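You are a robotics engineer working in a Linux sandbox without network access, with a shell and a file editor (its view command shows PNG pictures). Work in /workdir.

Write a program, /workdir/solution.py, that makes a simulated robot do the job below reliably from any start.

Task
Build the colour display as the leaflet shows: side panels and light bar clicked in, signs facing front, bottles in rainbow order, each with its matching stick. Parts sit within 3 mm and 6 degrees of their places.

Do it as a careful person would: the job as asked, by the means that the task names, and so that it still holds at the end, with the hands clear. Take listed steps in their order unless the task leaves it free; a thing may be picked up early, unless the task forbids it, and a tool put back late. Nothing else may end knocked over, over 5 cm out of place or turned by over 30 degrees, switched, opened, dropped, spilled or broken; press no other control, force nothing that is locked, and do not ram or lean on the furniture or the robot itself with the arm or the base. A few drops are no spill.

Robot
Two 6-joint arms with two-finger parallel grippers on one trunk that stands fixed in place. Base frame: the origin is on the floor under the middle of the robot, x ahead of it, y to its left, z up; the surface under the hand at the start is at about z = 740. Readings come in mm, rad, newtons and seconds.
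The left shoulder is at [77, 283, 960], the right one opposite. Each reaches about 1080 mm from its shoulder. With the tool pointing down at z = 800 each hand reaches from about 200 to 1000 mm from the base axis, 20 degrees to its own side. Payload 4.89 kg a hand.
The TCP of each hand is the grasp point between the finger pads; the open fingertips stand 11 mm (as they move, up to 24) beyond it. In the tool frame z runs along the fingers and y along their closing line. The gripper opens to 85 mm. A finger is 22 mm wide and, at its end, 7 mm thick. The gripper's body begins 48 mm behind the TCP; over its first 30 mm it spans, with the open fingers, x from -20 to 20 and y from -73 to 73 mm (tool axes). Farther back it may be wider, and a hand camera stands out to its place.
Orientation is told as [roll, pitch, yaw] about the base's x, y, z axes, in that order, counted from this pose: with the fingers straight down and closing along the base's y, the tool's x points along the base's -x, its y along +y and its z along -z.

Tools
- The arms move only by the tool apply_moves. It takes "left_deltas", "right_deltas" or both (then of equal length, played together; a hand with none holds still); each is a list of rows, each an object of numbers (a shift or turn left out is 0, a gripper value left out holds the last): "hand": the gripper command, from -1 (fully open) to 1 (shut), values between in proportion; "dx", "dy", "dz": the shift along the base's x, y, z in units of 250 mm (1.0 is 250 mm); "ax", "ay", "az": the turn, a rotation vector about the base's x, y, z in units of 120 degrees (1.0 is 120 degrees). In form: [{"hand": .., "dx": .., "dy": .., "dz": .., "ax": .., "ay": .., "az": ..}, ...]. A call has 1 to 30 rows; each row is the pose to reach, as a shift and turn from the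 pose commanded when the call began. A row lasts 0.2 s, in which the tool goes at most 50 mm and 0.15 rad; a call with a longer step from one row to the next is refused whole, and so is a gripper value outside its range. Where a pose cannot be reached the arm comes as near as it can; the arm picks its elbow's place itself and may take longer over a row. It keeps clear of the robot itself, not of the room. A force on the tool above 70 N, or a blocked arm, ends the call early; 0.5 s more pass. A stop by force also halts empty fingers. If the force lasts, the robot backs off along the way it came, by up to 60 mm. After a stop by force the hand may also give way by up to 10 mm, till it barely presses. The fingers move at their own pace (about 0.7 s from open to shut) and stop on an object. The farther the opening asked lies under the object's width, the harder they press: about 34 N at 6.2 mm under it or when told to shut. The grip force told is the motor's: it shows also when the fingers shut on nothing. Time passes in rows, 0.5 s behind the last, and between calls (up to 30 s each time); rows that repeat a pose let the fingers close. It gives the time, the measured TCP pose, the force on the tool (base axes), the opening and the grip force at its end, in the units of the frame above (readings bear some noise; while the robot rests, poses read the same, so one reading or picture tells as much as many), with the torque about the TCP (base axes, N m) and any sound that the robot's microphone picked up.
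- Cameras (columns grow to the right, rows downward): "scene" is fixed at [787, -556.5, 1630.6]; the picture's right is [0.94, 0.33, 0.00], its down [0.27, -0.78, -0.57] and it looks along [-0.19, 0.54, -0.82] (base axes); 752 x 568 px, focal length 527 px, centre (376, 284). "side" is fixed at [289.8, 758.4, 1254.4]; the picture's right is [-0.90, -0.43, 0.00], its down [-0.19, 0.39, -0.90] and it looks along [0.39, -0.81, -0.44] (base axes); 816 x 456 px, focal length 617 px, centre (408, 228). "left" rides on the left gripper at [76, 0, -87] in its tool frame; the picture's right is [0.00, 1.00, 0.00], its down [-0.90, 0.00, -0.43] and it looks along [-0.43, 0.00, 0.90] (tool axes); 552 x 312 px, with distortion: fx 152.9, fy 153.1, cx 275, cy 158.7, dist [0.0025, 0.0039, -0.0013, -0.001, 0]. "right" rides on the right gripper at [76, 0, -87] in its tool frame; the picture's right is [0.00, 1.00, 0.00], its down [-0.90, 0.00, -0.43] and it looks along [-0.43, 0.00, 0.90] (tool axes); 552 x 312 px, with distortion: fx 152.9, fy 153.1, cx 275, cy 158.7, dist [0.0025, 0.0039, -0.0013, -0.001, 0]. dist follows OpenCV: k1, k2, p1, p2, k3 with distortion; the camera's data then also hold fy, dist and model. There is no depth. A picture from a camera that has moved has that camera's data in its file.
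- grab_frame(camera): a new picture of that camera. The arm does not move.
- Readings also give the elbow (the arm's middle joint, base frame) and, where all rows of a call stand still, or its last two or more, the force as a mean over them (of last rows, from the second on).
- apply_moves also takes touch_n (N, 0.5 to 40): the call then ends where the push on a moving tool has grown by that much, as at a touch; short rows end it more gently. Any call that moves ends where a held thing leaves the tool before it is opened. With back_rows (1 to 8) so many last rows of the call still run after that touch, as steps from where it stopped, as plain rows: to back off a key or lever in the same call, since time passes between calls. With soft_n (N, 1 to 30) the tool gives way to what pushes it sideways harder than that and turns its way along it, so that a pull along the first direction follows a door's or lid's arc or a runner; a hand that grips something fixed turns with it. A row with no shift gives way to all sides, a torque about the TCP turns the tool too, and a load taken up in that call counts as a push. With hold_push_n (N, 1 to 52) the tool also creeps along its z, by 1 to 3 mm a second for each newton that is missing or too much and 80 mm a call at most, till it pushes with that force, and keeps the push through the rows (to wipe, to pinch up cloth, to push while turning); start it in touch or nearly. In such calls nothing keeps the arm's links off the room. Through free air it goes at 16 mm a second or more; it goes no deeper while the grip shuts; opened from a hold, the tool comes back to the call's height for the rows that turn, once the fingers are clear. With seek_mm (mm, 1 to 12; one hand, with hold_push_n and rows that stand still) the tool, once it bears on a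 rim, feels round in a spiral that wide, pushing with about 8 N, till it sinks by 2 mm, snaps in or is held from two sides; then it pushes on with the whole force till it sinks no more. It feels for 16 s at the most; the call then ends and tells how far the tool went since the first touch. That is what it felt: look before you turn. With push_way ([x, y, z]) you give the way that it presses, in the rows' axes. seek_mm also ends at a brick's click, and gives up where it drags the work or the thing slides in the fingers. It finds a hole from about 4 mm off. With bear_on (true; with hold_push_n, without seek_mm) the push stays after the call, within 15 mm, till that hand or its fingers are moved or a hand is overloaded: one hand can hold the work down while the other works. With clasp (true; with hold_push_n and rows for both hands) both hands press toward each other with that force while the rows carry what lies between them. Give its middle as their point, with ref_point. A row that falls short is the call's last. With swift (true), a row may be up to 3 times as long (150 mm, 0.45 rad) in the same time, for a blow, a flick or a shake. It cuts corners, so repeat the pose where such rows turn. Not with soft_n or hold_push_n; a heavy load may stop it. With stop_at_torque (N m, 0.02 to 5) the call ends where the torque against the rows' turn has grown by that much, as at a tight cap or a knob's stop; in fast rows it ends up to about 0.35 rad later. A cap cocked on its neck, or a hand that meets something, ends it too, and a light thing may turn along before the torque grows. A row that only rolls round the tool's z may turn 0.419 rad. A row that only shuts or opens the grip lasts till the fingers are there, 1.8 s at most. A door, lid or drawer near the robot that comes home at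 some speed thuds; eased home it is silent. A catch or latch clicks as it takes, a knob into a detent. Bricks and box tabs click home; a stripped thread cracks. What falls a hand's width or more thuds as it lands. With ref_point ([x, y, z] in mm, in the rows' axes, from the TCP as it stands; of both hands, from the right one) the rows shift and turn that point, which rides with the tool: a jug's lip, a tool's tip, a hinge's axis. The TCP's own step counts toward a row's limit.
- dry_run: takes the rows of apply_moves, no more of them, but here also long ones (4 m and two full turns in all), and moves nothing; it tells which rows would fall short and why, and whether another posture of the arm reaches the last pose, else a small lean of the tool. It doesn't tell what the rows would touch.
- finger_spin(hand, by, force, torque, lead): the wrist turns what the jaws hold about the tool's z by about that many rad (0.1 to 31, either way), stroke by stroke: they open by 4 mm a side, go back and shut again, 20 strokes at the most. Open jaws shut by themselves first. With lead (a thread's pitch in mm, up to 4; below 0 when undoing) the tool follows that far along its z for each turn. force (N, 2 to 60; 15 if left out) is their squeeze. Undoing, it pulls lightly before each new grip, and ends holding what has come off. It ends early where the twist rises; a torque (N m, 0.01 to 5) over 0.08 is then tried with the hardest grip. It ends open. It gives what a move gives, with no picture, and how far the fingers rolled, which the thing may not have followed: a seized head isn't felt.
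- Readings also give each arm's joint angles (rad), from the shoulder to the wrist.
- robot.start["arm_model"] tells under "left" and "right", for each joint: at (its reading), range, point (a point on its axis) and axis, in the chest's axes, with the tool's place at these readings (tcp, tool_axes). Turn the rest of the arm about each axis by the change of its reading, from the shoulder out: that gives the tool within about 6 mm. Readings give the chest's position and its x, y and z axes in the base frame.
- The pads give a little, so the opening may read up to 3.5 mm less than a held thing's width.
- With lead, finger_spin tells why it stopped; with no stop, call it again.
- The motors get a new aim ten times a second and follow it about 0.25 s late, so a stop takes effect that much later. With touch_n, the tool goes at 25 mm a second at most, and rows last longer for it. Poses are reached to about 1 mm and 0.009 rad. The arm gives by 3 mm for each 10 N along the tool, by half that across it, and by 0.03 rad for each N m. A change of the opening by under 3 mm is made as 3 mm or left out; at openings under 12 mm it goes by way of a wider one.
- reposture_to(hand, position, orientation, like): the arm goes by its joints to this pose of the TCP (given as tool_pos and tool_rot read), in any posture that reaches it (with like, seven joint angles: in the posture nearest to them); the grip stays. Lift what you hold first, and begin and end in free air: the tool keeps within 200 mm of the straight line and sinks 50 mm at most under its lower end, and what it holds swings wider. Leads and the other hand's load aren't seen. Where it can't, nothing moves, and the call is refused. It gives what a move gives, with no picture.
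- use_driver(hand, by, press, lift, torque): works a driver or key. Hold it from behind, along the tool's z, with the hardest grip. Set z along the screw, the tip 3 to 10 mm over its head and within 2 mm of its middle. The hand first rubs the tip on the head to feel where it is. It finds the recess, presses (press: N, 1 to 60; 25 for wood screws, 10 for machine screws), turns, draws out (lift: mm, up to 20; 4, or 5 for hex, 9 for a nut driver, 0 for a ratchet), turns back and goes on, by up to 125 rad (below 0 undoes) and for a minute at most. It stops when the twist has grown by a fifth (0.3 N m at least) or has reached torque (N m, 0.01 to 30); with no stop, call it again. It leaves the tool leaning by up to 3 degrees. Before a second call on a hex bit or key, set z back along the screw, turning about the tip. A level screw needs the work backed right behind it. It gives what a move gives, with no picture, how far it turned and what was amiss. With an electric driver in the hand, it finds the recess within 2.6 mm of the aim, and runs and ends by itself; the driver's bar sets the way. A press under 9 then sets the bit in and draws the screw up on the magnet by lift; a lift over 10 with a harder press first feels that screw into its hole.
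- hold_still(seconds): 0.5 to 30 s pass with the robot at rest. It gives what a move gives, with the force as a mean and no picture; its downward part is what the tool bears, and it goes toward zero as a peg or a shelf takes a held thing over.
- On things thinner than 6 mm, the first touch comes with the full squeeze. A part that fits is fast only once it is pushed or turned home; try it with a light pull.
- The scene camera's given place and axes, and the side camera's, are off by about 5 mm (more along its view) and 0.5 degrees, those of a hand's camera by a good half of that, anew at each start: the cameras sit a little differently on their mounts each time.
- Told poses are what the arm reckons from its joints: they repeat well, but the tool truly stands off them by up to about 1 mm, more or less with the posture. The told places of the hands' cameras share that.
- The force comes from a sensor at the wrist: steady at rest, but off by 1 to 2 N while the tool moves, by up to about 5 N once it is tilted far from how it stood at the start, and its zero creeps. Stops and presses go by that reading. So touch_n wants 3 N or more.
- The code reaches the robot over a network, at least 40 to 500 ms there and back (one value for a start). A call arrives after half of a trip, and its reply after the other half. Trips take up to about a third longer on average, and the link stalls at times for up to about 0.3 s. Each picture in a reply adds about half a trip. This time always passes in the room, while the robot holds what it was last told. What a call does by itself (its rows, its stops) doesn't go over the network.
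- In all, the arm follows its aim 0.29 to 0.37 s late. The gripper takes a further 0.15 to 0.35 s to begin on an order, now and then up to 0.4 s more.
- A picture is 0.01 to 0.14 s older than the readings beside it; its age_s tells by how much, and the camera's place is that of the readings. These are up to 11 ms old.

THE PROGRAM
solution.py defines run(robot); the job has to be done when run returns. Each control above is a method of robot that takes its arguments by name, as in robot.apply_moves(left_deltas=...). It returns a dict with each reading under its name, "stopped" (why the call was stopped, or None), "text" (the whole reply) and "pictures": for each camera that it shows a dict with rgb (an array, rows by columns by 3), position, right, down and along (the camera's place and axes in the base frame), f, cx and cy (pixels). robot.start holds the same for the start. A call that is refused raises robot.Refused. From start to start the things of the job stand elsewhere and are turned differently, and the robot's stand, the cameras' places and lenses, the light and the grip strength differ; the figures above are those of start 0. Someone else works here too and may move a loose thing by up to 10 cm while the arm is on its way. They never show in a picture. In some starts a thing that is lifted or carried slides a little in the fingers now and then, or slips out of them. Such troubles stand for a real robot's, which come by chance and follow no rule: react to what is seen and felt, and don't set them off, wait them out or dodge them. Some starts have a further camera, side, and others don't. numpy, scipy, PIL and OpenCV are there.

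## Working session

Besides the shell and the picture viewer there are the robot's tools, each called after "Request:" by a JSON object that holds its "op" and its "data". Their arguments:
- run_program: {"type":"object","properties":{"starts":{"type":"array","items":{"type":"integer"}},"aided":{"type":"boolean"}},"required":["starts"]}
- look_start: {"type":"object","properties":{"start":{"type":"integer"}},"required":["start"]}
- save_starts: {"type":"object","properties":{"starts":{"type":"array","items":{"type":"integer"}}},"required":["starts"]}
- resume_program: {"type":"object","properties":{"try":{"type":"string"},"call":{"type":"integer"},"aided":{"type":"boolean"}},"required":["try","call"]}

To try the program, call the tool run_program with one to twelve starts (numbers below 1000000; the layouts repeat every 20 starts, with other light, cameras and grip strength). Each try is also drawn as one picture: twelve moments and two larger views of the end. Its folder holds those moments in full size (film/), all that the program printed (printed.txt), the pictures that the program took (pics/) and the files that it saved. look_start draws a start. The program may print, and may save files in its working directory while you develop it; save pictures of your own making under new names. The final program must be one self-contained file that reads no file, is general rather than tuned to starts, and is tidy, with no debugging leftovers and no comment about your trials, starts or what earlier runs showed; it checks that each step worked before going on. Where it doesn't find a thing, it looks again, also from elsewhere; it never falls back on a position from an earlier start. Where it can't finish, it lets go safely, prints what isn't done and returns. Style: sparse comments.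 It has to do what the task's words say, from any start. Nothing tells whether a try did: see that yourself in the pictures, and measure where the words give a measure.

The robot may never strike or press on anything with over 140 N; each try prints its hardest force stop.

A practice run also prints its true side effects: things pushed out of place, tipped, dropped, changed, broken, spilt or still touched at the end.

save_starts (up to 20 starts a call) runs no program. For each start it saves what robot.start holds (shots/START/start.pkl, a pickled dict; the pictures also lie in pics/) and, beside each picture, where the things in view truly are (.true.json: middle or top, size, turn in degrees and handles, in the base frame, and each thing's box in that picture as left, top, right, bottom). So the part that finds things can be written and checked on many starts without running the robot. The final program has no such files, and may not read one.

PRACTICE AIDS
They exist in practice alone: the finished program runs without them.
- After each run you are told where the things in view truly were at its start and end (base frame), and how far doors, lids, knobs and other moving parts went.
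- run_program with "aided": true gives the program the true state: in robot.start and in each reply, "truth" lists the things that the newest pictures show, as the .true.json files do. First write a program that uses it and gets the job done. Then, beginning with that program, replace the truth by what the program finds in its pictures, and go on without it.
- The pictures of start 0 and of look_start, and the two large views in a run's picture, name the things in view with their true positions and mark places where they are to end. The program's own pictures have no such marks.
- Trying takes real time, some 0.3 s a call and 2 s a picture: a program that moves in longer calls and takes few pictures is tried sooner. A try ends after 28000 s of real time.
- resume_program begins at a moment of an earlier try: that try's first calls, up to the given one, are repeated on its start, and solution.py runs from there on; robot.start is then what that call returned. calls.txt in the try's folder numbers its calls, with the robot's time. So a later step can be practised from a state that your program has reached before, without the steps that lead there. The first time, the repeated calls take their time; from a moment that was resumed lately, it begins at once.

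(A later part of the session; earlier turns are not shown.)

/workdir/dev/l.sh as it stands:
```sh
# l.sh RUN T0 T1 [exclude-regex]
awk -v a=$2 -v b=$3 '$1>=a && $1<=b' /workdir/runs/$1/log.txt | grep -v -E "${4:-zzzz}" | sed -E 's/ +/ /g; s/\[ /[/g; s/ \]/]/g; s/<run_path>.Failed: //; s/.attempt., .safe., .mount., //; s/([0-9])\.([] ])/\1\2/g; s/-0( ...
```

```bash
cd /workdir; bash dev/l.sh 049_start205 0 1900 'fit |search|NOREACH|SEEK|MOUNT|tester' | head -60
```

```text
236 SAYS left taken
236 SAYS right taken
246 STOP right [-0.1 0 1] [0.21 0.36 3.91]
250 MOVED upper display shelf [-31 -30 0] -90.0 0
250 WAYS drag (-32, -30, 0) False [110.7 15.8 37.7 -0.1 -0.2 89.9] [1.9 1.7 3.7]
253 PUSHED (-32, -30) [698.0, -80.0, 756.0] -90.0
263 TROUBLE it isn't where it was ['take']
283 SPOT shelf True [100.8 -30 -0.4 0 0 0.1] ERR [-0.3 0.4 -0.1] tilt 0/0.1
329 WAYS right [100.9 -30.1 -0.3 0 -0.1 0.1] 0
342 STOP right [0.1 0.3 1.1] [0.19 -0.19 3.54]
344 MOVED upper display shelf [23 -1 0] -90.0 0
344 WAYS drag [25 0.08 0] False [108 -26 37.3 0.2 0.1 0] [-2.4 -0.3 5.4]
345 TROUBLE it had to be drawn to where there is more room ['take', 'take_fallen']
362 SPOT shelf True [123.6 -30.5 -0.3 0 0 0.2] ERR [-0.4 0.8 -0.1] tilt 0/0.0
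405 GRIP right shelf 55.9 [123.7 -30.7 -0.2 0 -0.1 0.1] [0 0 20.7 0.1 0 90] ERR [-0.3 0.7 -0.1] tilt 0/0.1
407 RECOVERED ERR [0.1 0.9 0] tilt 0/0.2
407 TROUBLE laid back ['put']
413 LETGO shelf [92.3 0.1 -70.1 -0.1 -0.2 0.1] [-0.1 0.4 -1] ERR [0.2 0.5 4.1] tilt 0/0.2
425 STOP right [0.2 0.4 0.7] [0.41 -0.34 3.51]
429 MOVED upper display shelf [-19 53 0] -90.0 0
429 WAYS drag (-20, 54, 0) False [122.5 98.5 37.5 -0.1 0.1 90] [0.2 -1.1 2.4]
433 PUSHED (-20, 54) [710.0, 3.0, 756.0] -90.0
442 TROUBLE it isn't where it was ['take']
463 SPOT shelf True [112.8 53.2 -0.1 0 0 0.5] ERR [-0.4 0.4 0] tilt 0/0.1
511 WAYS left [113 53 -0.7 0 0 0.5] 1155 198 w56 a0.0 [713 -72 769 0 -45 91] [479 34 898 0 -22 -79] [495 -34 870 0 -22 101]
523 OFF left [713.6 -130.4 860.2 -0.1 -30 90.6] [-6.91 10.36 6.23] [-0.07 0.08 -0.2] [0.5 -0.4 -1.7]
525 OFF left [713.6 -130.4 860.2 -0.1 -30 90.6] [-7.01 10.86 8.23] [-0.07 0.07 -0.18] [0.7 -0.7 -1.7]
526 TROUBLE it is out of reach ['take', 'take_fallen', 'pinch', 'approach', 'travel', 'follow']
545 SPOT shelf True [112.8 53.2 -0.3 0 -0.1 0.5] ERR [-0.1 0.2 -0.4] tilt 0/0.1
595 WAYS left [112.8 53.2 -0.5 0 0 0.5] 1145 194 w56 a0.0 [713 -66 769 0 -45 91] [480 31 896 0 -22 -79] [495 -31 870 0 -22 101]
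612 STOP left [-0.2 -0.7 1.1] [-0.16 0.03 4.18]
616 GRIP left shelf 55.9 [112.8 53.2 -0.5 0 0 0.5] [2.3 -75.1 20.5 -0.1 -0.1 -89.9] ERR [-1.1 0.1 -0.6] tilt 0/0.0
635 GRIP right shelf 14.1 [-128.4 46.2 73.1 -0.3 45.1 100.8] [-26 38 7 90 0 -90] ERR [0.8 -1.1 0.9] tilt 45/45.1
635 LETGO shelf [-168.4 46.2 -0.9 -0.3 45.1 100.8] [-2.1 -0.9 0.3] ERR [0.8 -1.1 0.9] tilt 45/45.1
655 GRIP left shelf 55.9 [-92.1 45.5 80.6 -0.4 44.9 78.5] [0 0 20.7 0 0 -90] ERR [-1.1 -0.8 0.4] tilt 44/44.9
655 LETGO shelf [-132.1 45.5 6.6 -0.4 44.9 78.5] [-2.8 -1.6 -1.3] ERR [-1.1 -0.8 0.4] tilt 44/44.9
684 HELD shelf [0 -0.4 20.3 -0.7 0 -90.1] ERR [-0.2 0.3 0.3] tilt 1/0.8
684 INSPECT shelf [0 -0.4 20.3 -0.7 0 -90.1] ERR [-0.2 0.3 0.3] tilt 1/0.8
684 RECOVERED ERR [-0.2 0.3 0.3] tilt 1/0.8
684 TROUBLE laid back ['put']
691 LETGO shelf [91.9 0.4 -74.2 0 0 0] [-0.1 -0.8 -1.9] ERR [0 0.6 -0.3] tilt 0/0.0
710 STOP right [0.2 0.3 1.1] [-0.79 -0.04 3.61]
713 MOVED upper display shelf [-23 4 0] -86.0 0
713 WAYS drag (-28, 5, 0) False [114.2 49.8 37.7 -0.3 -0.1 89.6] [1.7 -0.6 3.9]
716 PUSHED (-28, 5) [705.0, -46.0, 756.0] -86.0
726 TROUBLE it isn't where it was ['take']
746 SPOT shelf True [108.4 4.4 -0.2 0 -0.1 3.8] ERR [0.3 0.8 -0.1] tilt 0/0.1
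792 WAYS right [108.3 4.2 -0.1 0 -0.1 3.8] 1144 250 w56 a0.0 [708 -45 782 0 0 -86] [465 -13 840 45 0 -11] [509 13 838 -45 0 -11]
810 MOVED upper display shelf [3 1 0] -86.0 0
810 GRIP right shelf 55.9 [108.3 4.2 -0.1 0 -0.1 3.8] [2.5 0.1 29 0.3 0.1 -89.9] ERR [-2.8 -0.5 0] tilt 0/0.1
829 GRIP left shelf 14.1 [-127.7 57.6 65.9 0.3 -44.8 78.4] [26 -38 7 -90 0 -90] ERR [-0.8 -2.2 -1.1] tilt 45/44.8
829 LETGO shelf [-167.7 57.6 -8.1 0.3 -44.8 78.4] [-1.7 -1.6 -0.7] ERR [-0.8 -2.2 -1.1] tilt 45/44.8
850 GRIP right shelf 55.9 [-128.8 46.4 71.2 -0.2 -45.2 101.1] [0 0 20.7 0 0 -90] ERR [-1 -0.3 0.2] tilt 45/45.2
850 LETGO shelf [-168.8 46.4 -2.8 -0.2 -45.2 101.1] [-1.7 -0.7 -0.7] ERR [-1 -0.3 0.2] tilt 45/45.2
879 HELD shelf [-0.2 0 20.4 0.2 0.3 -90] ERR [0.5 0.6 0.3] tilt 0/0.2
879 INSPECT shelf [-0.2 0 20.4 0.2 0.3 -90] ERR [0.5 0.6 0.3] tilt 0/0.2
879 RECOVERED ERR [0.5 0.6 0.3] tilt 0/0.2
879 TROUBLE laid back ['put']
886 LETGO shelf [92.1 0 -73.8 -0.1 0 0.2] [-0.3 0 -0.8] ERR [0.4 0.6 0.2] tilt 0/0.1
890 END {}
```

```bash
cd /workdir; ls; wc -l src/*; cat dev/mk.sh; cat src/a_geo.py src/b_kit.py
```

```text
__pycache__
dev
pics
runs
shots
solution.py
src
start0
v
  166 src/a_geo.py
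  282 src/b_kit.py
  297 src/c_vis.py
  160 src/d_hand.py
  820 src/e_job.py
   87 src/z_dev.py
 1812 total
cd /workdir; cat src/[a-y]_*.py $@ > solution.py; python3 -m py_compile solution.py; python3 dev/names.py; wc -l solution.py; date
"""Builds the colour display in the order of its leaflet.

Lengths are in mm, poses are 4x4 matrices. A part's frame has its origin under
the middle of its foot, x toward the back of the display and z up.
"""
from contextlib import suppress
from functools import lru_cache
from itertools import groupby, product

import cv2
import numpy as np
from numpy.linalg import inv, norm
from scipy import ndimage
from scipy.spatial import ConvexHull, cKDTree
from scipy.spatial.transform import Rotation

UP = np.array([0.0, 0.0, 1.0])
DOWN = np.diag([-1.0, 1.0, -1.0, 1.0])


class Failed(Exception):
    """A step did not work."""


# ---------------------------------------------------------------- poses

def pose(at=(0, 0, 0), roll=0, pitch=0, yaw=0):
    T = np.eye(4)
    T[:3, :3] = Rotation.from_euler("xyz", [roll, pitch, yaw], degrees=True).as_matrix()
    T[:3, 3] = at
    return T


def moved(T, shift=(0, 0, 0), turn=(0, 0, 0)):
    """T shifted, and turned about its own origin, in the outer frame's axes."""
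    T = T.copy()
    T[:3, 3] += shift
    T[:3, :3] = Rotation.from_rotvec(turn).as_matrix() @ T[:3, :3]
    return T


def gap(A, B):
    """The shift and the turn that lead from A to B."""
    return B[:3, 3] - A[:3, 3], Rotation.from_matrix(B[:3, :3] @ A[:3, :3].T).as_rotvec()


def nudge(x):
    """Poses from shifts and rotation vectors in degrees."""
    T = np.tile(np.eye(4), (*x.shape[:-1], 1, 1))
    T[..., :3, :3] = Rotation.from_rotvec(np.radians(x[..., 3:6])).as_matrix()
    T[..., :3, 3] = x[..., :3]
    return T


def apply(T, points):
    return np.asarray(points) @ T[:3, :3].T + T[:3, 3]


def heading(T):
    return np.degrees(np.arctan2(T[1, 0] - T[0, 1], T[0, 0] + T[1, 1]))


def tilt(T):
    return np.degrees(np.arccos(np.clip(T[2, 2], -1, 1)))


def unit(v):
    return v / (norm(v, axis=-1, keepdims=True) + 1e-9)


def dot(a, b):
    return (a * b).sum(-1)


# ---------------------------------------------------------------- shapes

class Solid:
    """A convex piece of one colour. Edge samples hold point, direction and both faces' normals."""

    def __init__(self, colour, points):
        self.colour = colour
        hull = ConvexHull(np.array(points, float))
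        self.corners = hull.points[hull.vertices]
        self.faces = hull.points[hull.simplices]
        self.planes = np.unique(hull.equations.round(5), axis=0)
        edges = []
        for i, (corners, others) in enumerate(zip(hull.simplices, hull.neighbors)):
            for k, j in enumerate(others):
                n, m = hull.equations[[i, j], :3]
                if j > i and n @ m < 0.9999:
                    edges += edge(*hull.points[np.delete(corners, k)], n, m)
        self.edges = np.array(edges)


def edge(a, b, n, m):
    count = int(np.ceil(min(norm(b - a) / 2, 8 + norm(b - a) / 6)))
    return [(a + (b - a) * (i + 0.5) / count, unit(b - a), n, m) for i in range(count)]


def grid(xs, ys, zs):
    return np.stack(np.meshgrid(xs, ys, zs), -1).reshape(-1, 3).astype(float)


def box(colour, xs, ys, zs):
    return Solid(colour, grid(xs, ys, zs))


def slab(colour, depth, width, zs):
    return box(colour, (-depth / 2, depth / 2), (-width / 2, width / 2), zs)


def circle(x, y, r, z, count=20):
    turns = np.arange(count) * 2 * np.pi / count
    return [(x + r * np.cos(a), y + r * np.sin(a), z) for a in turns]


def oblong(x, y, depth, width, z):
    return [(x + a * depth / 2, y + b * width / 2, z) for a, b in ((1, 1), (-1, 1), (-1, -1), (1, -1))]


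def turned(colour, profile, y=0):
    return Solid(colour, [p for r, z in profile for p in circle(0, y, r, z)])


def plate(depth, width, height, r):
    corners = oblong(0, 0, depth - 2 * r, width - 2 * r, 0)
    return Solid("white", [p for x, y, _ in corners for z in (0, height) for p in circle(x, y, r, z, 12)])


class Shape:
    """Convex solids, the outlines of holes in their top, and marks to know it by.

    A mark is a colour, a weight (below 0 where that colour must not show) and points.
    """

    def __init__(self, solids, marks=(), holes=()):
        self.solids, self.marks = solids, marks
        rims = []
        for outline in map(np.array, holes):
            for a, b in zip(outline, np.roll(outline, -1, 0)):
                rims += edge(a, b, UP, np.cross(UP, unit(b - a)))
        self.rims = np.array(rims).reshape(-1, 4, 3)
        skin = []
        for a, b, c in np.concatenate([s.faces for s in solids]):
            u = np.linspace(0, 1, int(max(norm(b - a), norm(c - a)) / 2.5) + 2)[:, None, None]
            v = np.linspace(0, 1, int(norm(c - b) / 2.5) + 2)[:, None]
            skin.append((a + u * (b - a + v * (c - b))).reshape(-1, 3))
        skin = np.concatenate([s.corners for s in solids] + skin)
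        self.skin = skin[np.unique(np.round(skin / 2) @ [1e6, 1e3, 1], return_index=True)[1]]


def fingertip(width):
    """How far the fingers reach beyond the TCP."""
    return np.sqrt(57.5 ** 2 - (width / 2 - 5.5) ** 2) - 33


@lru_cache(maxsize=None)
def gripper(width):
    h, t = width / 2, fingertip(width)
    finger = [(h, t), (h + 7, t), (h + 11, t - 6), (h + 11, t - 42), (h, t - 42)]
    links = [(h, t - 39), (h + 13, t - 39), (h + 30, t - 46), (61 + h / 4, -62 - h / 2), (5, -80)]
    solids = [Solid(None, [(x, side * y, z) for y, z in outline for x in (-half, half)])
              for outline, half in ((finger, 11), (links, 19)) for side in (-1, 1)]
    return Shape(solids + [
        slab(None, 40, 44, (-80, -47)), turned(None, [(28, -60), (39, -80), (45, -200)]),
        box(None, (-56, -30), (-16, 16), (-120, -82)), box(None, (62, 102), (-24, 24), (-122, -80))])


# ---------------------------------------------------------------- the kit

UPPER = {"red": 82, "orange": 12, "yellow": -58}
LOWER = {"green": 117, "blue": 47, "purple": -23, "pink": -93}
STICK_ASIDE = -33
WIDEST = 73
LEVER = 75  # a part pinched farther from its middle droops


def across(half, count=2):
    return np.linspace(-half, half, count)


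def tester_holes(x, row, z):
    return ([circle(x, y, 13.75, z) for y in row.values()]
            + [oblong(x, y + STICK_ASIDE, 3.6, 9, z) for y in row.values()])


def white_top(depth, width, z):
    x, y = depth / 2, width / 2
    return [("white", 1, grid(across(x - 5, 3), across(y - 5, 7), z)),
            ("white", -0.4, grid(across(x + 12), across(y - 20, 4), z)),
            ("white", -0.4, grid(across(x - 5, 3), across(y + 12), z))]


BASE = Shape([plate(140, 290, 16, 8)], white_top(140, 290, 16),
             tester_holes(-26, LOWER, 16) + [oblong(-59, 0, 4.6, 181, 16)]
             + [oblong(40, y, 36.4, 6.4, 16) for y in (-128, 128)]
             + [circle(40, y, 3.2, 16, 8) for y in (-70, 70)])
SHELF = Shape([plate(56, 290, 14, 5)], white_top(56, 290, 14),
              tester_holes(-9, UPPER, 14) + [oblong(19, 0, 4.6, 121, 14)]
              + [oblong(0, y, 23, 7.2, 14) for y in (-128, 128)])
SHELF_EDGE = Shape(SHELF.solids, [
    ("white", 1, grid(28, across(138, 9), (3, 7, 11))), ("white", -0.4, grid(28, across(155), (4, 10))),
    ("white", -0.5, grid(30, across(100, 4), (-9, 23)))])
PANEL = Shape([slab("plum", 54, 6, (10, 68)), slab("plum", 35, 6, (0, 12)), slab("plum", 22, 6, (66, 80))],
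              [("plum", 1, grid(across(24, 4), 0, (14, 30, 48, 65))), ("plum", 0.3, grid(across(8), 0, (72, 77))),
               ("plum", -0.4, grid(across(33), 0, (20, 40, 60, 78)))])
BAR = Shape([slab("cream", 15, 174, (17, 22)), slab("steel", 18, 180, (8, 18))]
            + [turned(None, [(2.5, 0), (2.5, 9)], y) for y in (-70, 70)],
            [("cream", 1, grid(across(4, 3), across(83, 9), 21)), ("cream", -0.4, grid(across(4), across(102), 21)),
             ("cream", -0.4, grid(across(21), across(70, 4), 21)), ("cream", -0.3, grid(0, across(70, 4), (3, 35)))])
BAR_BELOW = Shape(BAR.solids, [
    ("white", 1, grid(across(5, 3), across(84, 8), 8)), ("gold", 0.3, grid(0, across(70), (2, 6))),
    ("white", -0.4, grid(across(4), across(102), 8)), ("white", -0.5, grid(across(21), across(70, 4), 8))])
RAINBOW = Shape([slab(None, 4, 175, (20, 65))],
                [(colour, 0.2, grid(-2, 75 - 25 * i, (30, 55))) for i, colour in enumerate([*UPPER, *LOWER])])
HEADER = Shape([slab("plum", 4, 190, (11, 115)), slab("plum", 4, 120, (0, 13))],
               [("plum", 1, grid(-2, across(88, 9), 111)), ("plum", 0.5, grid(-2, (-90, -72, 72, 90), (80, 95)))]
               + RAINBOW.marks)
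HEADER_BACK = Shape(HEADER.solids, [
    ("plum", 1, grid(2, across(88, 7), (18, 48, 78, 108))), ("plum", -0.5, grid(2, across(107), (25, 63, 100))),
    ("plum", -0.5, grid(2, across(75, 3), (-10, 127)))])
SIGN = Shape([slab("gold", 4, 180, (0, 28))],
             [("gold", 1, grid(0, across(86, 12), (12, 25))), ("gold", -0.4, grid(0, across(98), (12, 25))),
              ("gold", -0.3, grid(0, across(60, 3), 42))])


def bottle(colour):
    return Shape([turned(colour, [(12, 0), (13, 2), (13, 29), (11.7, 33.5), (8, 37)]),
                  turned("black", [(7.5, 38.5), (7, 70)])],
                 [(colour, 1, grid(across(7), across(7), (8, 18, 29))),
                  ("black", 0.6, grid(across(3), across(3), (44, 55, 66))),
                  (colour, -0.4, grid(across(17), across(17), 18))])


def stick(colour):
    outline = [(6.5, 52), (7, 60), (6.8, 68), (5.6, 74), (3.4, 77.7), (1, 79)]
    nail = [(x + 3.6 * (k * half / 7) ** 2, k * half, z)
            for half, z in outline for k in (-1, -0.6, 0, 0.6, 1) for x in (-1.25, 0)]
    return Shape([Solid(colour, nail), slab("ivory", 2.5, 8, (0, 52))],
                 [(colour, 1, grid(0.5, across(4, 3), (55, 61, 67, 73))),
                  ("white", 0.3, grid(0, across(1.5), (8, 20, 30, 40, 47))),
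                  ("white", -0.15, grid(0, across(9), (8, 20, 30, 40))),
                  (colour, -0.4, grid(0, across(12), (56, 70))), (colour, -0.4, grid(0, across(3), (42, 88)))])


def grips(at, yaws, pitches, beyond):
    """Tool poses in a part's frame that pinch it at a point so far beyond the TCP."""
    return [pose(at, pitch=pitch, yaw=yaw) @ DOWN @ pose((0, 0, -beyond)) for pitch in pitches for yaw in yaws]


def side_grips(height, beyond):
    return [pose((0, y, height), pitch=side) @ grip
            for grip in grips((0, 0, 0), (90, -90), (0,), beyond) for y in (-38, 38) for side in (-90, 90)]


def hook(rim, slant, depth, opening, yaw=0):
    """The tool's pose with one finger so far under a point of a flat part's rim, slanting down at this angle."""
    return rim @ pose(roll=slant) @ pose((0, opening / 2, depth - fingertip(opening)), yaw=yaw)


class Part:
    holder = None    # what it stands in on the board
    other_looks = ()  # when it has toppled
    stand = 0        # its foot's height over the board there
    bulk = 0         # how far over its middle its coloured piece sits
    turns = range(-90, 90, 6)
    alike = (0,)     # turns about z that leave it the same
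    leans = ((0, 0),)  # rolls and pitches at which it may rest in a slot
    play = (1.5, 1.5, 2)
    halfway = []     # grips by which it is turned over in two passes from hand to hand
    clicks = False
    telling = 0.25   # the share of its edges that must show in its seat
    lean_in = 0      # pitch at which it is put in
    sink = 6         # how far under its seat it is pushed while feeling for it
    clearance = 10   # how much wider than it the fingers open to let go
    sweeps = ()      # to stand it upright: the fingertips' height, pitch and yaw, two openings, strokes along x

    def __init__(self, name, shape, on, seat, depth):
        self.name, self.shape, self.on, self.place, self.depth = name, shape, on, pose(seat), depth
        self.pose, self.home, self.found, self.misses, self.shunts, self.tries = None, None, False, [], 0, 0
        self.size = np.ptp(shape.skin, axis=0)
        self.middle = shape.skin.min(0) + self.size / 2
        self.pivot = self.middle + self.bulk * UP
        inner = np.maximum(self.size / 2 - 5, 0)
        self.core = np.clip(shape.skin[::3], self.middle - inner, self.middle + inner)

    @property
    def seat(self):
        return self.on.pose @ self.place

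    def in_seat(self):
        return norm(gap(self.seat, self.pose)[0]) < 3 and tilt(self.pose) < 12

    def in_holder(self):
        return self.holder and tilt(self.pose) < 8

    def straight(self):
        return self.in_seat() and tilt(self.pose) < (4.5 if self.sweeps else 5.5)

    def width_in(self, grip):
        points = apply(inv(grip), self.shape.skin)
        return np.ptp(points[(abs(points[:, 0]) < 11) & (points[:, 2] < 22), 1])

    def closing_lines(self):
        """Directions across the part as it lies, each with the sine of its angle to the nearest face's normal."""
        long = self.size.argmax()
        lines = [(self.pose @ pose(yaw=yaw))[:3, i] for yaw in self.alike if 0 <= yaw < 90 for i in {0, 1, 2} - {long}]
        level = unit(np.cross(self.pose[:3, long], UP))
        askew = min(norm(np.cross(lines, level), axis=1))
        lines += [self.pose[:3, long]] * bool(self.size[long] < WIDEST)
        return [(y, 0) for y in lines if abs(y[2]) < 0.75] + [(level, askew)] * bool(askew > 0.14)

    def pinches(self):
        """Tool poses that close across the part: pose, the points between the fingers, lever arm, askewness."""
        skin, long, half = apply(self.pose, self.shape.skin), self.size.argmax(), min(self.size.max() / 2, LEVER)
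        for (y, askew), pitch in product(self.closing_lines(), range(-45, 46, 15)):
            x, frame = unit(np.cross(UP, y)), pose(apply(self.pose, self.middle))
            frame[:3, :3] = np.c_[x, y, np.cross(x, y)] @ pose(pitch=pitch)[:3, :3]
            for along in across(half, int(half / 3)) if tilt(frame @ DOWN) < 50 else ():
                at = moved(frame, along * self.pose[:3, long])
                points = apply(inv(at), skin)
                points = points[abs(points[:, 0]) < 11]
                tips = min(points[:, 2].max() + 2, points[:, 2].min() + 22)
                points = points[points[:, 2] < tips]
                low, high = points[:, 1].min(), points[:, 1].max()
                if high - low < WIDEST:
                    tcp = (0, (low + high) / 2, tips - fingertip(high - low))
                    yield at @ pose(tcp), points - tcp, abs(along) * norm(self.pose[:2, long]), askew

    def rims(self):
        """Places on the lower rim of a part that is too wide to pinch: z into it, y out of its upper face."""
        return []

    def missed(self, tool):
        """How often the fingers came away empty from this pose."""
        return sum(norm(gap(tool, miss)[0]) < 5 for miss in self.misses)

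    def flips(self, T):
        """The pose, and the same turned by half a turn about each of the part's axes."""
        return [T @ pose(self.pivot, roll, pitch) @ pose(-self.pivot) for roll, pitch in product((0, 180), repeat=2)]

    def topples(self, T):
        """The flips that keep the part's ends on their sides, as toppling does."""
        return [T for T in self.flips(T) if T[:3, 1] @ (np.eye(4) if self.pose is None else self.pose)[:3, 1] >= 0]

    def right_way_round(self, T, views):
        """The true one of the poses that look alike."""
        return T


class Panel(Part):
    holder = Shape([slab(None, 56, 22, (-2, 10))])
    stand, width, clicks, alike = 2, 6, True, (0, 180)
    grips = grips((0, 0, 62), (0,), (-10, -22), 12)


class Bar(Part):
    holder = Shape([turned(None, [(7, -3), (7, 8)], y) for y in (-70, 70)])
    stand, width, clicks, alike, play, sink = 3, 18, True, (0, 180), (0.4, 1, 2), -3.6
    other_looks, bulk = (BAR_BELOW,), 9
    grips, halfway = grips((0, 0, 13), (90, -90), (0,), 16.4), side_grips(15, 14)

    def right_way_round(self, T, views):
        if self.pose is None or abs(T[2, 2]) < 0.7 or all(view.dazzled for view in views):
            return T
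        upright, on_its_head = sorted([T, T @ pose((0, 0, 30), pitch=180)], key=tilt)
        cream = Evidence(BAR, views, []).promise(apply(upright, BAR.marks[0][2])).mean()
        return upright if cream > 0.15 else on_its_head


class Shelf(Part):
    width, turns, play = 56, range(0, 360, 6), (0.1, 0.1, 2)
    other_looks = (SHELF_EDGE,)
    grips, halfway = grips((0, 0, 7), (90, -90), (0,), 13.7), side_grips(7, 26)

    def right_way_round(self, T, views):
        flips = self.flips(T)
        holes = [shows_holes(T, views) for T in flips]
        if max(holes) > 0.4:
            return flips[np.argmax(holes)]
        return min(self.topples(T), key=lambda T: max(apply(inv(T), view.pose[:3, 3])[2] for view in views))


class Header(Part):
    holder = Shape([slab(None, 18, 136, (-2, 11))])
    stand, width, turns, play, telling = 2, 4, range(0, 360, 9), (0.3, 2, 1.5), 0.55
    leans = ((0, 0), (0, -6.5), (0, 6.5))
    other_looks = (HEADER_BACK,)
    halfway = [pose((0, 68 * side, 55), roll=-90 * side) @ grip
               for grip in grips((0, 0, 0), (90, -90), (0,), 12) for side in (-1, 1)]
    grips = grips((0, 0, 88), (90, -90), (0,), 12) + grips((0, 0, 105), (90, -90), (0,), 12)
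    sweeps = [(107, 0, 90, 40, 40, (-18, 18, 0))]

    def rims(self):
        spots = ([(y, 115, 180) for y in across(64, 5)] + [(y, 0, 0) for y in across(46, 3)]
                 + [(95 * side, z, 90 * side) for side in (-1, 1) for z in range(12, 115, 5)])
        face_down = pose(yaw=180 * (self.pose[2, 0] < 0))
        return [face_down @ pose((-2, y, z), roll) @ pose(yaw=-90) for y, z, roll in spots]

    def right_way_round(self, T, views):
        flips = self.flips(T)
        rainbow = np.max([Evidence(RAINBOW, [view], []).rate(np.array(flips)) for view in views], axis=0)
        if rainbow.max() > 0.55:
            return flips[rainbow.argmax()]
        if abs(T[2, 0]) > 0.6:
            return max(T, T @ pose(yaw=180), key=lambda T: T[2, 0])
        return T if self.pose is None else min(flips, key=lambda T: norm(gap(self.pose, T)[1]))


class Sign(Part):
    holder = Shape([slab(None, 16, 190, (-2, 9))])
    stand, width, play, telling, lean_in, sink, clearance = 1.5, 4, (0.3, 1.5, 1.5), 0.35, -6, -3, 4
    grips, halfway = grips((0, 0, 24), (90, -90), (0,), 21.5), side_grips(14, 16)

    def right_way_round(self, T, views):
        if abs(T[2, 2]) > 0.7:
            upright, on_its_head = sorted(self.topples(T), key=tilt)
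            return upright if self.pose is None or tilt(self.pose) < 90 else on_its_head
        face_up, face_down = sorted(self.topples(T), key=lambda T: T[2, 0])
        return face_up if shows_lettering(face_up, views) else face_down


class Bottle(Part):
    holder = Shape([turned(None, [(17, 0), (17, 6)])])
    width, bulk, turns, play = 15, -17, (0,), (0.3, 0.3, 0)
    alike = range(-180, 180, 15)
    grips = grips((0, 0, 57), (0,), (-10, -22), 12)


class Stick(Part):
    holder = Shape([slab(None, 16, 22, (0, 16))])
    width, bulk, turns, clearance = 14, 26, (0,), 7
    leans = ((0, 0), (0, -6), (0, 6), (-6, 0), (6, 0))
    grips = grips((1.5, 0, 64), (0,), (-10, -22), 10)
    sweeps = [(69, -20, 90, 28, 6.5, (-5, 2.3)), (70, -12, 0, 32, 17, ())]


def leaflet(base):
    """The parts in the order in which they go on."""
    shelf = Shelf("shelf", SHELF, base, (40, 0, 74), 12)
    parts = [Panel("right side panel", PANEL, base, (40, -128, 6), 10),
             Panel("left side panel", PANEL, base, (40, 128, 6), 10),
             Bar("light bar", BAR, base, (40, 0, 8), 8),
             shelf, Header("header sign", HEADER, shelf, (19, 0, 4), 10)]
    for row, on, x, z in ((UPPER, shelf, -9, 5), (LOWER, base, -26, 7)):
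        parts += [Bottle(c + " bottle", bottle(c), on, (x, y, z), 9) for c, y in row.items()]
        parts += [Stick(c + " stick", stick(c), on, (x, y + STICK_ASIDE, z), 9) for c, y in row.items()]
    return parts + [Sign("front sign", SIGN, base, (-59, 0, 8), 8)]
```

```bash
cd /workdir; cat src/c_vis.py
```

```text
# ---------------------------------------------------------------- seeing

# hue, its spread, least saturation, least and most brightness
TINTS = {
    "red": (356, 10, 0.5, 25, 999), "orange": (19, 10, 0.56, 45, 999), "yellow": (51, 12, 0.52, 60, 999),
    "green": (133, 28, 0.32, 20, 999), "blue": (226, 14, 0.46, 30, 999), "purple": (272, 18, 0.36, 25, 999),
    "pink": (328, 20, 0.22, 90, 999), "plum": (326, 16, 0.3, 25, 240), "gold": (40, 12, 0.56, 30, 999),
}


def ramp(value, middle, width):
    return np.clip(0.5 + (value - middle) / width, 0, 1)


def sample(image, uv, method=cv2.INTER_LINEAR):
    flat = uv.reshape(-1, 2).astype(np.float32)
    rows = np.resize(flat, (len(flat) // 1024 + 1, 1024, 2))
    out = cv2.remap(image, rows, None, method).astype(np.float32)
    return out.reshape(-1, *image.shape[2:])[:len(flat)].reshape(*uv.shape[:-1], *image.shape[2:])


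class View:
    """A picture from a hand's camera, with the grippers as they stood."""

    def __init__(self, picture, hand, grippers):
        self.hand, self.grippers = hand, grippers
        self.rgb = np.array(picture["rgb"], np.uint8)
        self.told = pose(picture["position"])
        self.told[:3, :3] = Rotation.from_matrix(
            np.array([picture[k] for k in ("right", "down", "along")]).T).as_matrix()
        self.focal = np.array([picture["f"], picture.get("fy", picture["f"])])
        self.centre = np.array([picture["cx"], picture["cy"]]) - 0.5
        self.dist = picture.get("dist", [0] * 5)
        self.dazzled = (self.rgb.min(2) > 245).mean() > 0.25
        self.maps = {}

    @property
    def pose(self):
        return self.told @ self.hand.mount

    def pixels(self, points):
        """Where points given in the camera's frame show."""
        k1, k2, p1, p2, k3 = self.dist
        x, y = (np.clip(points[..., i] / np.maximum(points[..., 2], 1e-3), -2.5, 2.5) for i in (0, 1))
        r = x * x + y * y
        s = np.maximum(1 + r * (k1 + r * (k2 + r * k3)), 0.8) + 2 * (p1 * y + p2 * x)
        return np.stack([x * s + p2 * r, y * s + p1 * r], -1) * self.focal + self.centre

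    def project(self, points):
        return self.pixels(apply(inv(self.pose), points))

    def likeness(self, colour):
        """For each pixel, from 0 to 255, how much it looks like that colour."""
        if colour not in self.maps:
            rgb = cv2.GaussianBlur(np.float32(self.rgb), (0, 0), 0.6) * np.float32(self.hand.balance)
            hue, sat, value = cv2.split(cv2.cvtColor(rgb, cv2.COLOR_RGB2HSV))
            if colour in TINTS:
                middle, spread, pale, dark, bright = TINTS[colour]
                like = (ramp(spread, abs((hue - middle + 180) % 360 - 180), 6) * ramp(sat, pale, 0.16)
                        * ramp(value, dark, 20) * ramp(bright, value, 40))
                if colour == "pink":
                    like *= ramp(0.6, sat, 0.12)
            elif colour == "cream":
                like = ramp(20, abs(hue - 54), 10) * ramp(0.08, abs(sat - 0.13), 0.04) * ramp(value, 160, 40)
            elif colour == "black":
                like = ramp(60, value, 40)
            else:
                like = ramp(0.26, sat, 0.12) * ramp(rgb[..., 0] / np.percentile(rgb.min(2), 98), 0.7, 0.16)
            self.maps[colour] = np.uint8(255 * like)
        return self.maps[colour]

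    def cover(self, things, margin):
        mask = np.zeros(self.rgb.shape[:2], np.uint8)
        for shape, T in things:
            for solid in shape.solids:
                points = apply(inv(self.pose) @ T, solid.corners)
                if points[:, 2].min() > 3:
                    cv2.fillConvexPoly(mask, cv2.convexHull(self.pixels(points).round().astype(np.int32)), 1)
        return cv2.dilate(mask, np.ones((2 * margin + 1,) * 2, np.uint8)) > 0


def hidden(points, eye, solid, margin):
    """Which points the solid, grown by the margin, hides from the eye."""
    normals, offsets = solid.planes[:, :3], solid.planes[:, 3] - margin
    start, rate = normals @ eye + offsets, (points - eye) @ normals.T
    if start.max() < 0:
        return np.zeros(len(points), bool)
    cross = -start / np.where(abs(rate) < 1e-9, 1e-9, rate)
    return np.where(rate <= -1e-9, cross, 0).max(1) < np.where(rate > -1e-9, cross, 1).min(1).clip(max=1)


def outline(view, shape, T, others):
    """The shape's edge samples that this view should show: colour, point, direction, way out."""
    eye = apply(inv(T), view.pose[:3, 3])
    groups = []
    for solid in shape.solids:
        point, along, n, m = solid.edges.transpose(1, 0, 2)
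        a, b = dot(n, unit(eye - point)), dot(m, unit(eye - point))
        keep = a * b < 0
        if solid.colour == "white":
            facing = np.where(a[:, None] > 0, n, m)
            keep &= (abs(facing[:, 2]) > 0.9) | (facing @ T[2, :3] > 0.7)
        if solid.colour:
            groups.append((solid, point[keep], along[keep], unit(n + m)[keep]))
    if len(shape.rims) and eye[2] > 40:
        groups.append((shape.solids[0], shape.rims[:, 0], shape.rims[:, 1], shape.rims[:, 3]))
    screens = [(*o, 1.5) for o in others] + [(*g, 2) for g in view.grippers]
    for owner, point, along, out in groups:
        uv = view.project(apply(T, point))
        keep = ((uv > 6) & (uv < np.array(view.rgb.shape[1::-1]) - 7)).all(1)
        for solid in shape.solids:
            if solid is not owner:
                keep &= ~hidden(point, eye, solid, 0.3 if solid.colour == owner.colour else -0.3)
        for screen, S, margin in screens:
            local, local_eye = apply(inv(S) @ T, point), apply(inv(S), view.pose[:3, 3])
            for solid in screen.solids:
                keep[keep] = ~hidden(local[keep], local_eye, solid, margin)
        if keep.any():
            yield owner.colour, point[keep], along[keep], out[keep]


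def find_edges(view, samples, C, reach):
    """Seeks each sample's edge within reach (pixels); C leads from the shape's frame to the camera's."""
    steps = np.arange(-reach - 2.5, reach + 2.51, 0.25)
    found = [np.zeros((0, 8))]
    for colour, point, along, out in samples:
        uv = view.pixels(apply(C, point))
        tangent = unit(view.pixels(apply(C, point + 0.1 * along)) - uv)
        normal = tangent[:, ::-1] * [1, -1]
        normal *= np.sign(dot(view.pixels(apply(C, point + 0.1 * out)) - uv, normal))[:, None]
        line = uv[:, None] + steps[:, None] * normal[:, None]
        rgb = sum(sample(view.rgb, line + k * tangent[:, None], method=cv2.INTER_CUBIC) for k in (-0.7, 0, 0.7)) / 3
        slope = -4 * ndimage.gaussian_filter1d(rgb, 2, axis=1, order=1)[:, 8:-8]
        if colour == "white":
            strength = slope.mean(2)
        else:
            strength = dot(slope, unit(rgb[:, 6:-10] - rgb[:, 16:])) / 1.7
        merit = strength * np.exp(-0.4 * (steps[8:-8] / reach) ** 2)
        if colour in TINTS or colour == "black":
            like = sample(view.likeness(colour), line) / 255
            merit *= np.clip(np.maximum(like[:, :-16], like[:, 4:-12]) - 0.7 * like[:, 16:], 0.2, 1)
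        rows, best = np.arange(len(uv)), merit[:, 1:-1].argmax(1) + 1
        for _ in range(3):
            best = np.clip(best + np.stack([strength[rows, best + k] for k in (-1, 0, 1)]).argmax(0) - 1,
                           1, merit.shape[1] - 2)
        a, b, c = (strength[rows, best + k] for k in (-1, 0, 1))
        offset = steps[8 + best] + np.clip(0.125 * (a - c) / (a - 2 * b + c - 1e-6), -0.2, 0.2)
        weight = ramp(merit[rows, best], 6, 8) * (b >= a) * (b >= c)
        found.append(np.c_[point, uv + offset[:, None] * normal, normal, weight])
    return np.concatenate(found)


def fit(views, samples, placing, spread, reaches):
    """Finds the x (prior: 0 +- spread) for which placing(x), one matrix a view, lays the samples on edges.

    Gives x and the share of the samples that then lie on one.
    """
    spread = np.append(spread, 0.3) + 1e-4
    x = np.zeros(len(spread))

    def misses(x):
        # the last unknown is how much blur fattens the thing
        return np.concatenate([dot(v.pixels(apply(C, e[:, :3])) - e[:, 3:5], e[:, 5:7]) + x[-1]
                               for v, C, e in zip(views, placing(x[:-1]), edges)])

    for reach in reaches:
        edges = [find_edges(v, s, C, reach) for v, s, C in zip(views, samples, placing(x[:-1]))]
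        trust = np.concatenate(edges)[:, 7]
        miss = misses(x)
        slopes = np.stack([(misses(x + d) - miss) / 1e-3 for d in 1e-3 * np.eye(len(x))], 1)
        for _ in range(4):
            weight = 3 * trust / (1 + (miss / (0.25 * reach)) ** 2)
            x = x - np.linalg.solve(slopes.T * weight @ slopes + np.diag(spread ** -2),
                                    slopes.T @ (weight * miss) + x / spread ** 2)
            miss = misses(x)
    return x[:-1], (trust * (abs(miss) < 0.8)).sum() / (len(miss) + 5)


def refine(shape, T, views, others, spread, about=None, reaches=(4, 2.5, 1.5, 1.5)):
    """Fits a pose to the pictures' edges; spread (mm, degrees) is in the axes of the frame `about`."""
    about = T if about is None else about
    cameras = [inv(v.pose) @ about for v in views]
    rest = inv(about) @ T
    samples = [list(outline(v, shape, T, others)) for v in views]
    x, share = fit(views, samples, lambda x: np.array(cameras) @ nudge(x) @ rest, spread, reaches)
    return about @ nudge(x) @ rest, share


def shows_lettering(T, views):
    """Whether the front sign, posed so, has its lettering toward the cameras."""
    lines = [apply(T, grid(-2, across(60, 120), z)) for z in (12, 18, 23.5)]
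    under, text, over = (np.reshape([sample(v.rgb[..., 0], v.project(points)) for v in views], (-1, 30)).mean(1)
                         for points in lines)
    return np.median(text / (np.minimum(under, over) + 1)) < 0.91


def shows_holes(T, views):
    """The share of the holes' rims that show where this pose of the shelf has them."""
    rims = [list(outline(v, SHELF, T, []))[1:] for v in views]
    return fit(views, rims, lambda x: [inv(v.pose) @ T for v in views], (), (1.5,))[1]


def favour_first(fits, by=0.15):
    """The first of these fits, unless another is clearly better."""
    return max(fits, key=lambda f: f[1] + by * (f is fits[0]))


def calibrate(hand, views, T):
    """Finds how the camera truly sits on the hand, and the base's pose with it."""
    for reaches in ((7, 5, 4), (3, 2, 1.5, 1.5)):
        cameras = np.array([inv(v.pose) @ T for v in views])
        samples = [list(outline(v, BASE, T, [])) for v in views]
        x, share = fit(views, samples, lambda x: inv(nudge(x[:6])) @ cameras @ nudge(x[6:]),
                       [4, 4, 4, 0.5, 0.5, 0.5, 8, 8, 8, 0, 0, 3], reaches)
        hand.mount, T = hand.mount @ nudge(x[:6]), T @ nudge(x[6:])
    top = apply(T, BASE.marks[0][2])
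    white = np.concatenate([sample(v.rgb, v.project(top)) for v in views])
    white = np.median(white[white.min(1) > 120], axis=0)
    hand.balance = white.mean() / white
    return T, share


class Evidence:
    """Rates poses of a shape by its marks' colours.

    What grippers and known things cover doesn't count, nor what the evidence from `before` shows as well.
    """

    def __init__(self, shape, views, others, before=None):
        self.shape, self.views, self.before, self.maps = shape, views, before, {}
        for view, colour in product(views, {mark[0] for mark in shape.marks}):
            alike = [o for o in others if colour == "white" or o[0].solids[0].colour != "white"]
            free = ~(view.cover(view.grippers, 2) | view.cover(alike, 1))
            if view.dazzled:
                free = free * (0 if colour in ("white", "cream") else 0.3)
            self.maps[view, colour] = np.uint8(np.dstack([view.likeness(colour) * free, 255 * free]))

    def seen(self, colour, points):
        """Summed likeness and summed weight at the points; near views count more."""
        total = 0
        for view in self.views:
            local = apply(inv(view.pose).astype(np.float32), points.astype(np.float32))
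            weight = np.minimum(1, 220 ** 2 / dot(local, local))[..., None]
            total = total + weight * sample(self.maps[view, colour], view.pixels(local))
        return total / 255

    def rate(self, poses):
        """About 1 for a perfect match, 0 for none."""
        score = 0
        for colour, weight, points in self.shape.marks:
            total = self.seen(colour, points @ poses[:, :3, :3].transpose(0, 2, 1) + poses[:, None, :3, 3]).mean(1)
            score = score + weight * total[:, 0] / (total[:, 1] + 0.05 * len(self.views))
        score = score / sum(max(mark[1], 0) for mark in self.shape.marks)
        return score - self.before.rate(poses).clip(0) if self.before else score

    def promise(self, places):
        """How much each place looks like the first mark."""
        batches = np.array_split(places, len(places) // 30000 + 1)
        total = np.concatenate([self.seen(self.shape.marks[0][0], batch) for batch in batches])
        likeness = total[:, 0] / (total[:, 1] + 0.1 * len(self.views))
        return likeness - 0.7 * self.before.promise(places) if self.before else likeness

    def climb(self, T, spread, about=None):
        """The best pose near T, and its rating."""
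        about = moved(T, T[:3, :3] @ self.shape.marks[0][2].mean(0)) if about is None else about
        rest, rng = inv(about) @ T, np.random.default_rng(0)
        middle, spread = np.zeros(6), np.array(spread, float)
        for _ in range(6):
            tries = middle + spread * rng.normal(size=(200, 6))
            best = tries[np.argsort(-self.rate(about @ nudge(tries) @ rest))[:25]]
            middle, spread = best.mean(0), 0.7 * best.std(0) + 0.3 * spread
        T = about @ nudge(middle) @ rest
        return T, self.rate(T[None])[0]

    def roam(self, T, rating):
        """Climbs on from a rated pose, at first in steps that suit the shape's size."""
        step, roamed = np.repeat([np.ptp(self.shape.skin) / 50, 5], 3), (T, rating)
        for steps in (4, 4, 4, 2, 1):
            roamed = self.climb(roamed[0], steps * step)
        return favour_first([(T, rating), roamed], 0.02)

    def search(self, places, attitudes, spread):
        """Likely poses, best first; places are where the first mark's middle may be."""
        points, likeness = self.shape.marks[0][2], self.promise(places)
        places = places[np.argsort(-likeness)[:np.clip((likeness > 0.4).sum(), 200, 60000 // len(attitudes))]]
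        poses = np.repeat(np.array(attitudes)[:, None], len(places), 1)
        poses[..., :3, 3] = places - poses[..., :3, :3] @ points.mean(0)
        scores = np.concatenate([self.rate(batch) for batch in poses])
        poses, places, found = poses.reshape(-1, 4, 4), np.tile(places, (len(attitudes), 1)), []
        for _ in range(4):
            best = scores.argmax()
            found.append(self.climb(poses[best], spread))
            near = norm(places - places[best], axis=1) < 12 + 0.2 * np.ptp(points, axis=0).max()
            scores[near & (abs(poses[:, :3, 0] @ poses[best, :3, 0]) > 0.7)] = -1
        return sorted(found, key=lambda f: -f[1])
```

```bash
cd /workdir; cat src/d_hand.py
```

```text
# ---------------------------------------------------------------- moving

def blend(A, B, share):
    """A tool pose between A and B, turning the way that keeps the wrist off its stop."""
    turns = [heading(T @ DOWN) for T in (A, B)]
    swings = [gap(pose(yaw=turn) @ DOWN, T)[1] for turn, T in zip(turns, (A, B))]
    at, turn, swing = ((1 - share) * a + share * b for a, b in ((A[:3, 3], B[:3, 3]), turns, swings))
    return moved(pose(at, yaw=turn) @ DOWN, turn=swing)


def line(A, B, step):
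    shift, turn = gap(A, B)
    turn = max(norm(turn), np.radians(abs(heading(A @ DOWN) - heading(B @ DOWN))))
    count = int(np.ceil(max(norm(shift) / step, turn / 0.12, 1e-3)))
    return [blend(A, B, i / count) for i in range(1, count + 1)]


class Ground:
    """Heights of the known things, seen from above. What is under the split height has a map of its own."""

    CELL = 2.5

    def __init__(self, things, floor, margin, split=0):
        self.heights, self.split = np.full((480, 800, 2), floor, np.float32), split
        for shape, T in things:
            points = apply(T, shape.skin)
            np.maximum.at(self.heights, self.cells(points), points[:, 2])
        size = 1 + 2 * round(margin / self.CELL)
        self.heights = ndimage.maximum_filter(self.heights, (size, size, 1))

    def cells(self, points):
        rows, columns = np.clip((points[:, :2] + (0, 1000)) / self.CELL, 0, (479, 799)).astype(int).T
        return rows, columns, (points[:, 2] > self.split).astype(int)

    def depths(self, points):
        return self.heights[self.cells(points)] - points[:, 2]

    def lift(self, points):
        """How far the points must rise to be clear."""
        return self.depths(points).max()

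    def fall(self, points):
        """How far the least supported half of the points is from resting on something."""
        depths, sides = self.depths(points), np.array(circle(0, 0, 1, 0, 8)) @ (points - points.mean(0)).T > -3
        return max(-depths[side].max() for side in sides)


class Hand:
    """One arm. `aim` is the pose last commanded, `grip` the tool's pose in the held part's frame."""

    def __init__(self, robot, side):
        self.robot, self.side = robot, side
        self.outward = 1 if side == "left" else -1
        self.shoulder = np.array(robot.start["arm_model"][side]["point"][0][:2])
        self.mount, self.balance, self.dazzled = np.eye(4), np.ones(3), False
        self.part, self.grip, self.source, self.clicked = None, None, None, False
        self.read(robot.start)
        self.aim, self.opening = self.pose, 85

    def read(self, reply):
        self.pose = pose(reply[self.side + "_tool_pos"], *np.degrees(reply[self.side + "_tool_rot"])) @ DOWN
        self.width = reply[self.side + "_width"]
        self.joints = reply[self.side + "_joint angles"]
        heard = reply["text"].partition("heard")[2]
        self.clicked |= "snap" in heard or "click" in heard
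        if self.part:
            self.part.pose = self.pose @ inv(self.grip)
            if self.width < 1.5 or "left the tool" in (reply["stopped"] or ""):
                # the arm goes on a little before it stops
                self.part.pose = moved(self.part.pose, 0.3 * gap(self.pose, self.source)[0])
                self.part, self.aim = None, self.pose
                raise Failed("it left the fingers")

    def rows(self, path):
        keys = ("dx", "dy", "dz", "ax", "ay", "az", "hand")
        steps = [np.r_[shift / 250, np.degrees(turn) / 120, 1 - self.opening / 42.5]
                 for shift, turn in (gap(self.aim, T) for T in path)]
        return {self.side + "_deltas": [dict(zip(keys, step.tolist())) for step in steps]}

    def play(self, path, **options):
        """Runs along the poses; tells whether something stopped it."""
        for first in range(0, len(path), 30):
            piece = path[first:first + 30]
            reply = self.robot.apply_moves(**self.rows(piece), **options)
            self.aim = piece[-1]
            self.read(reply)
            if reply["stopped"]:
                nearest = min(piece, key=lambda T: norm(gap(T, self.pose)[0]))
                self.aim = moved(nearest, UP * gap(nearest, self.pose)[0])
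                return True
        return False

    def arrived(self, goal):
        shift, turn = gap(goal, self.pose)
        return norm(shift) < 1.8 and norm(turn) < 0.02

    def settle(self):
        """Makes the commanded pose known again after a contact or a shortfall."""
        goal = moved(self.pose, 3 * UP)
        angles = Rotation.from_matrix((goal @ DOWN)[:3, :3]).as_euler("xyz")
        try:
            reply = self.robot.reposture_to(hand=self.side, position=goal[:3, 3].tolist(),
                                            orientation=angles.tolist(), like=list(self.joints))
        except self.robot.Refused:
            self.aim = self.pose
        else:
            self.aim = goal
            self.read(reply)

    def follow(self, path, exact=True):
        if self.play(path):
            raise Failed("the arm was stopped on its way")
        if not self.arrived(path[-1]):
            self.settle()
            if exact and (self.play(line(self.aim, path[-1], 20)) or not self.arrived(path[-1])):
                self.settle()
                raise Failed("it is out of reach")

    def shift(self, by, step=20, **options):
        return self.play(line(self.aim, moved(self.aim, by), step), **options)

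    def feel(self, down, step=2.2):
        return self.shift(-down * UP, step, touch_n=4)

    def press(self, force):
        self.play([self.aim] * 8, hold_push_n=force, push_way=[0, 0, -1])
        self.aim = moved(self.aim, UP * (gap(self.aim, self.pose)[0] - 0.4 * force))

    def open(self, opening):
        self.opening = min(opening, 85)
        self.play([self.aim])

    def close_on(self, part, grip, width, least=None):
        self.open(0)
        if not (least or max(width - 3.5, 1.5)) < self.width < width + 2.5:
            self.open(max(width, self.width) + 12)
            raise Failed("the fingers didn't get it")
        self.part, self.grip, self.source, part.misses = part, grip, self.pose, []

    def let_go(self):
        part, self.part = self.part, None
        if part:
            self.open(self.width + part.clearance)

    def reaches(self, *path):
        return "every row is in reach" in self.robot.dry_run(**self.rows(path))["text"]

    @property
    def slack(self):
        """How far the held part may slide down and still be held."""
        if not self.part:
            return 0
        points = apply(inv(self.grip), self.part.shape.skin)
        return fingertip(self.width) - 4 - points[abs(points[:, 0]) < 11, 2].min(initial=20)

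    @property
    def shape(self):
        return gripper(2 * round(self.width / 2))
```

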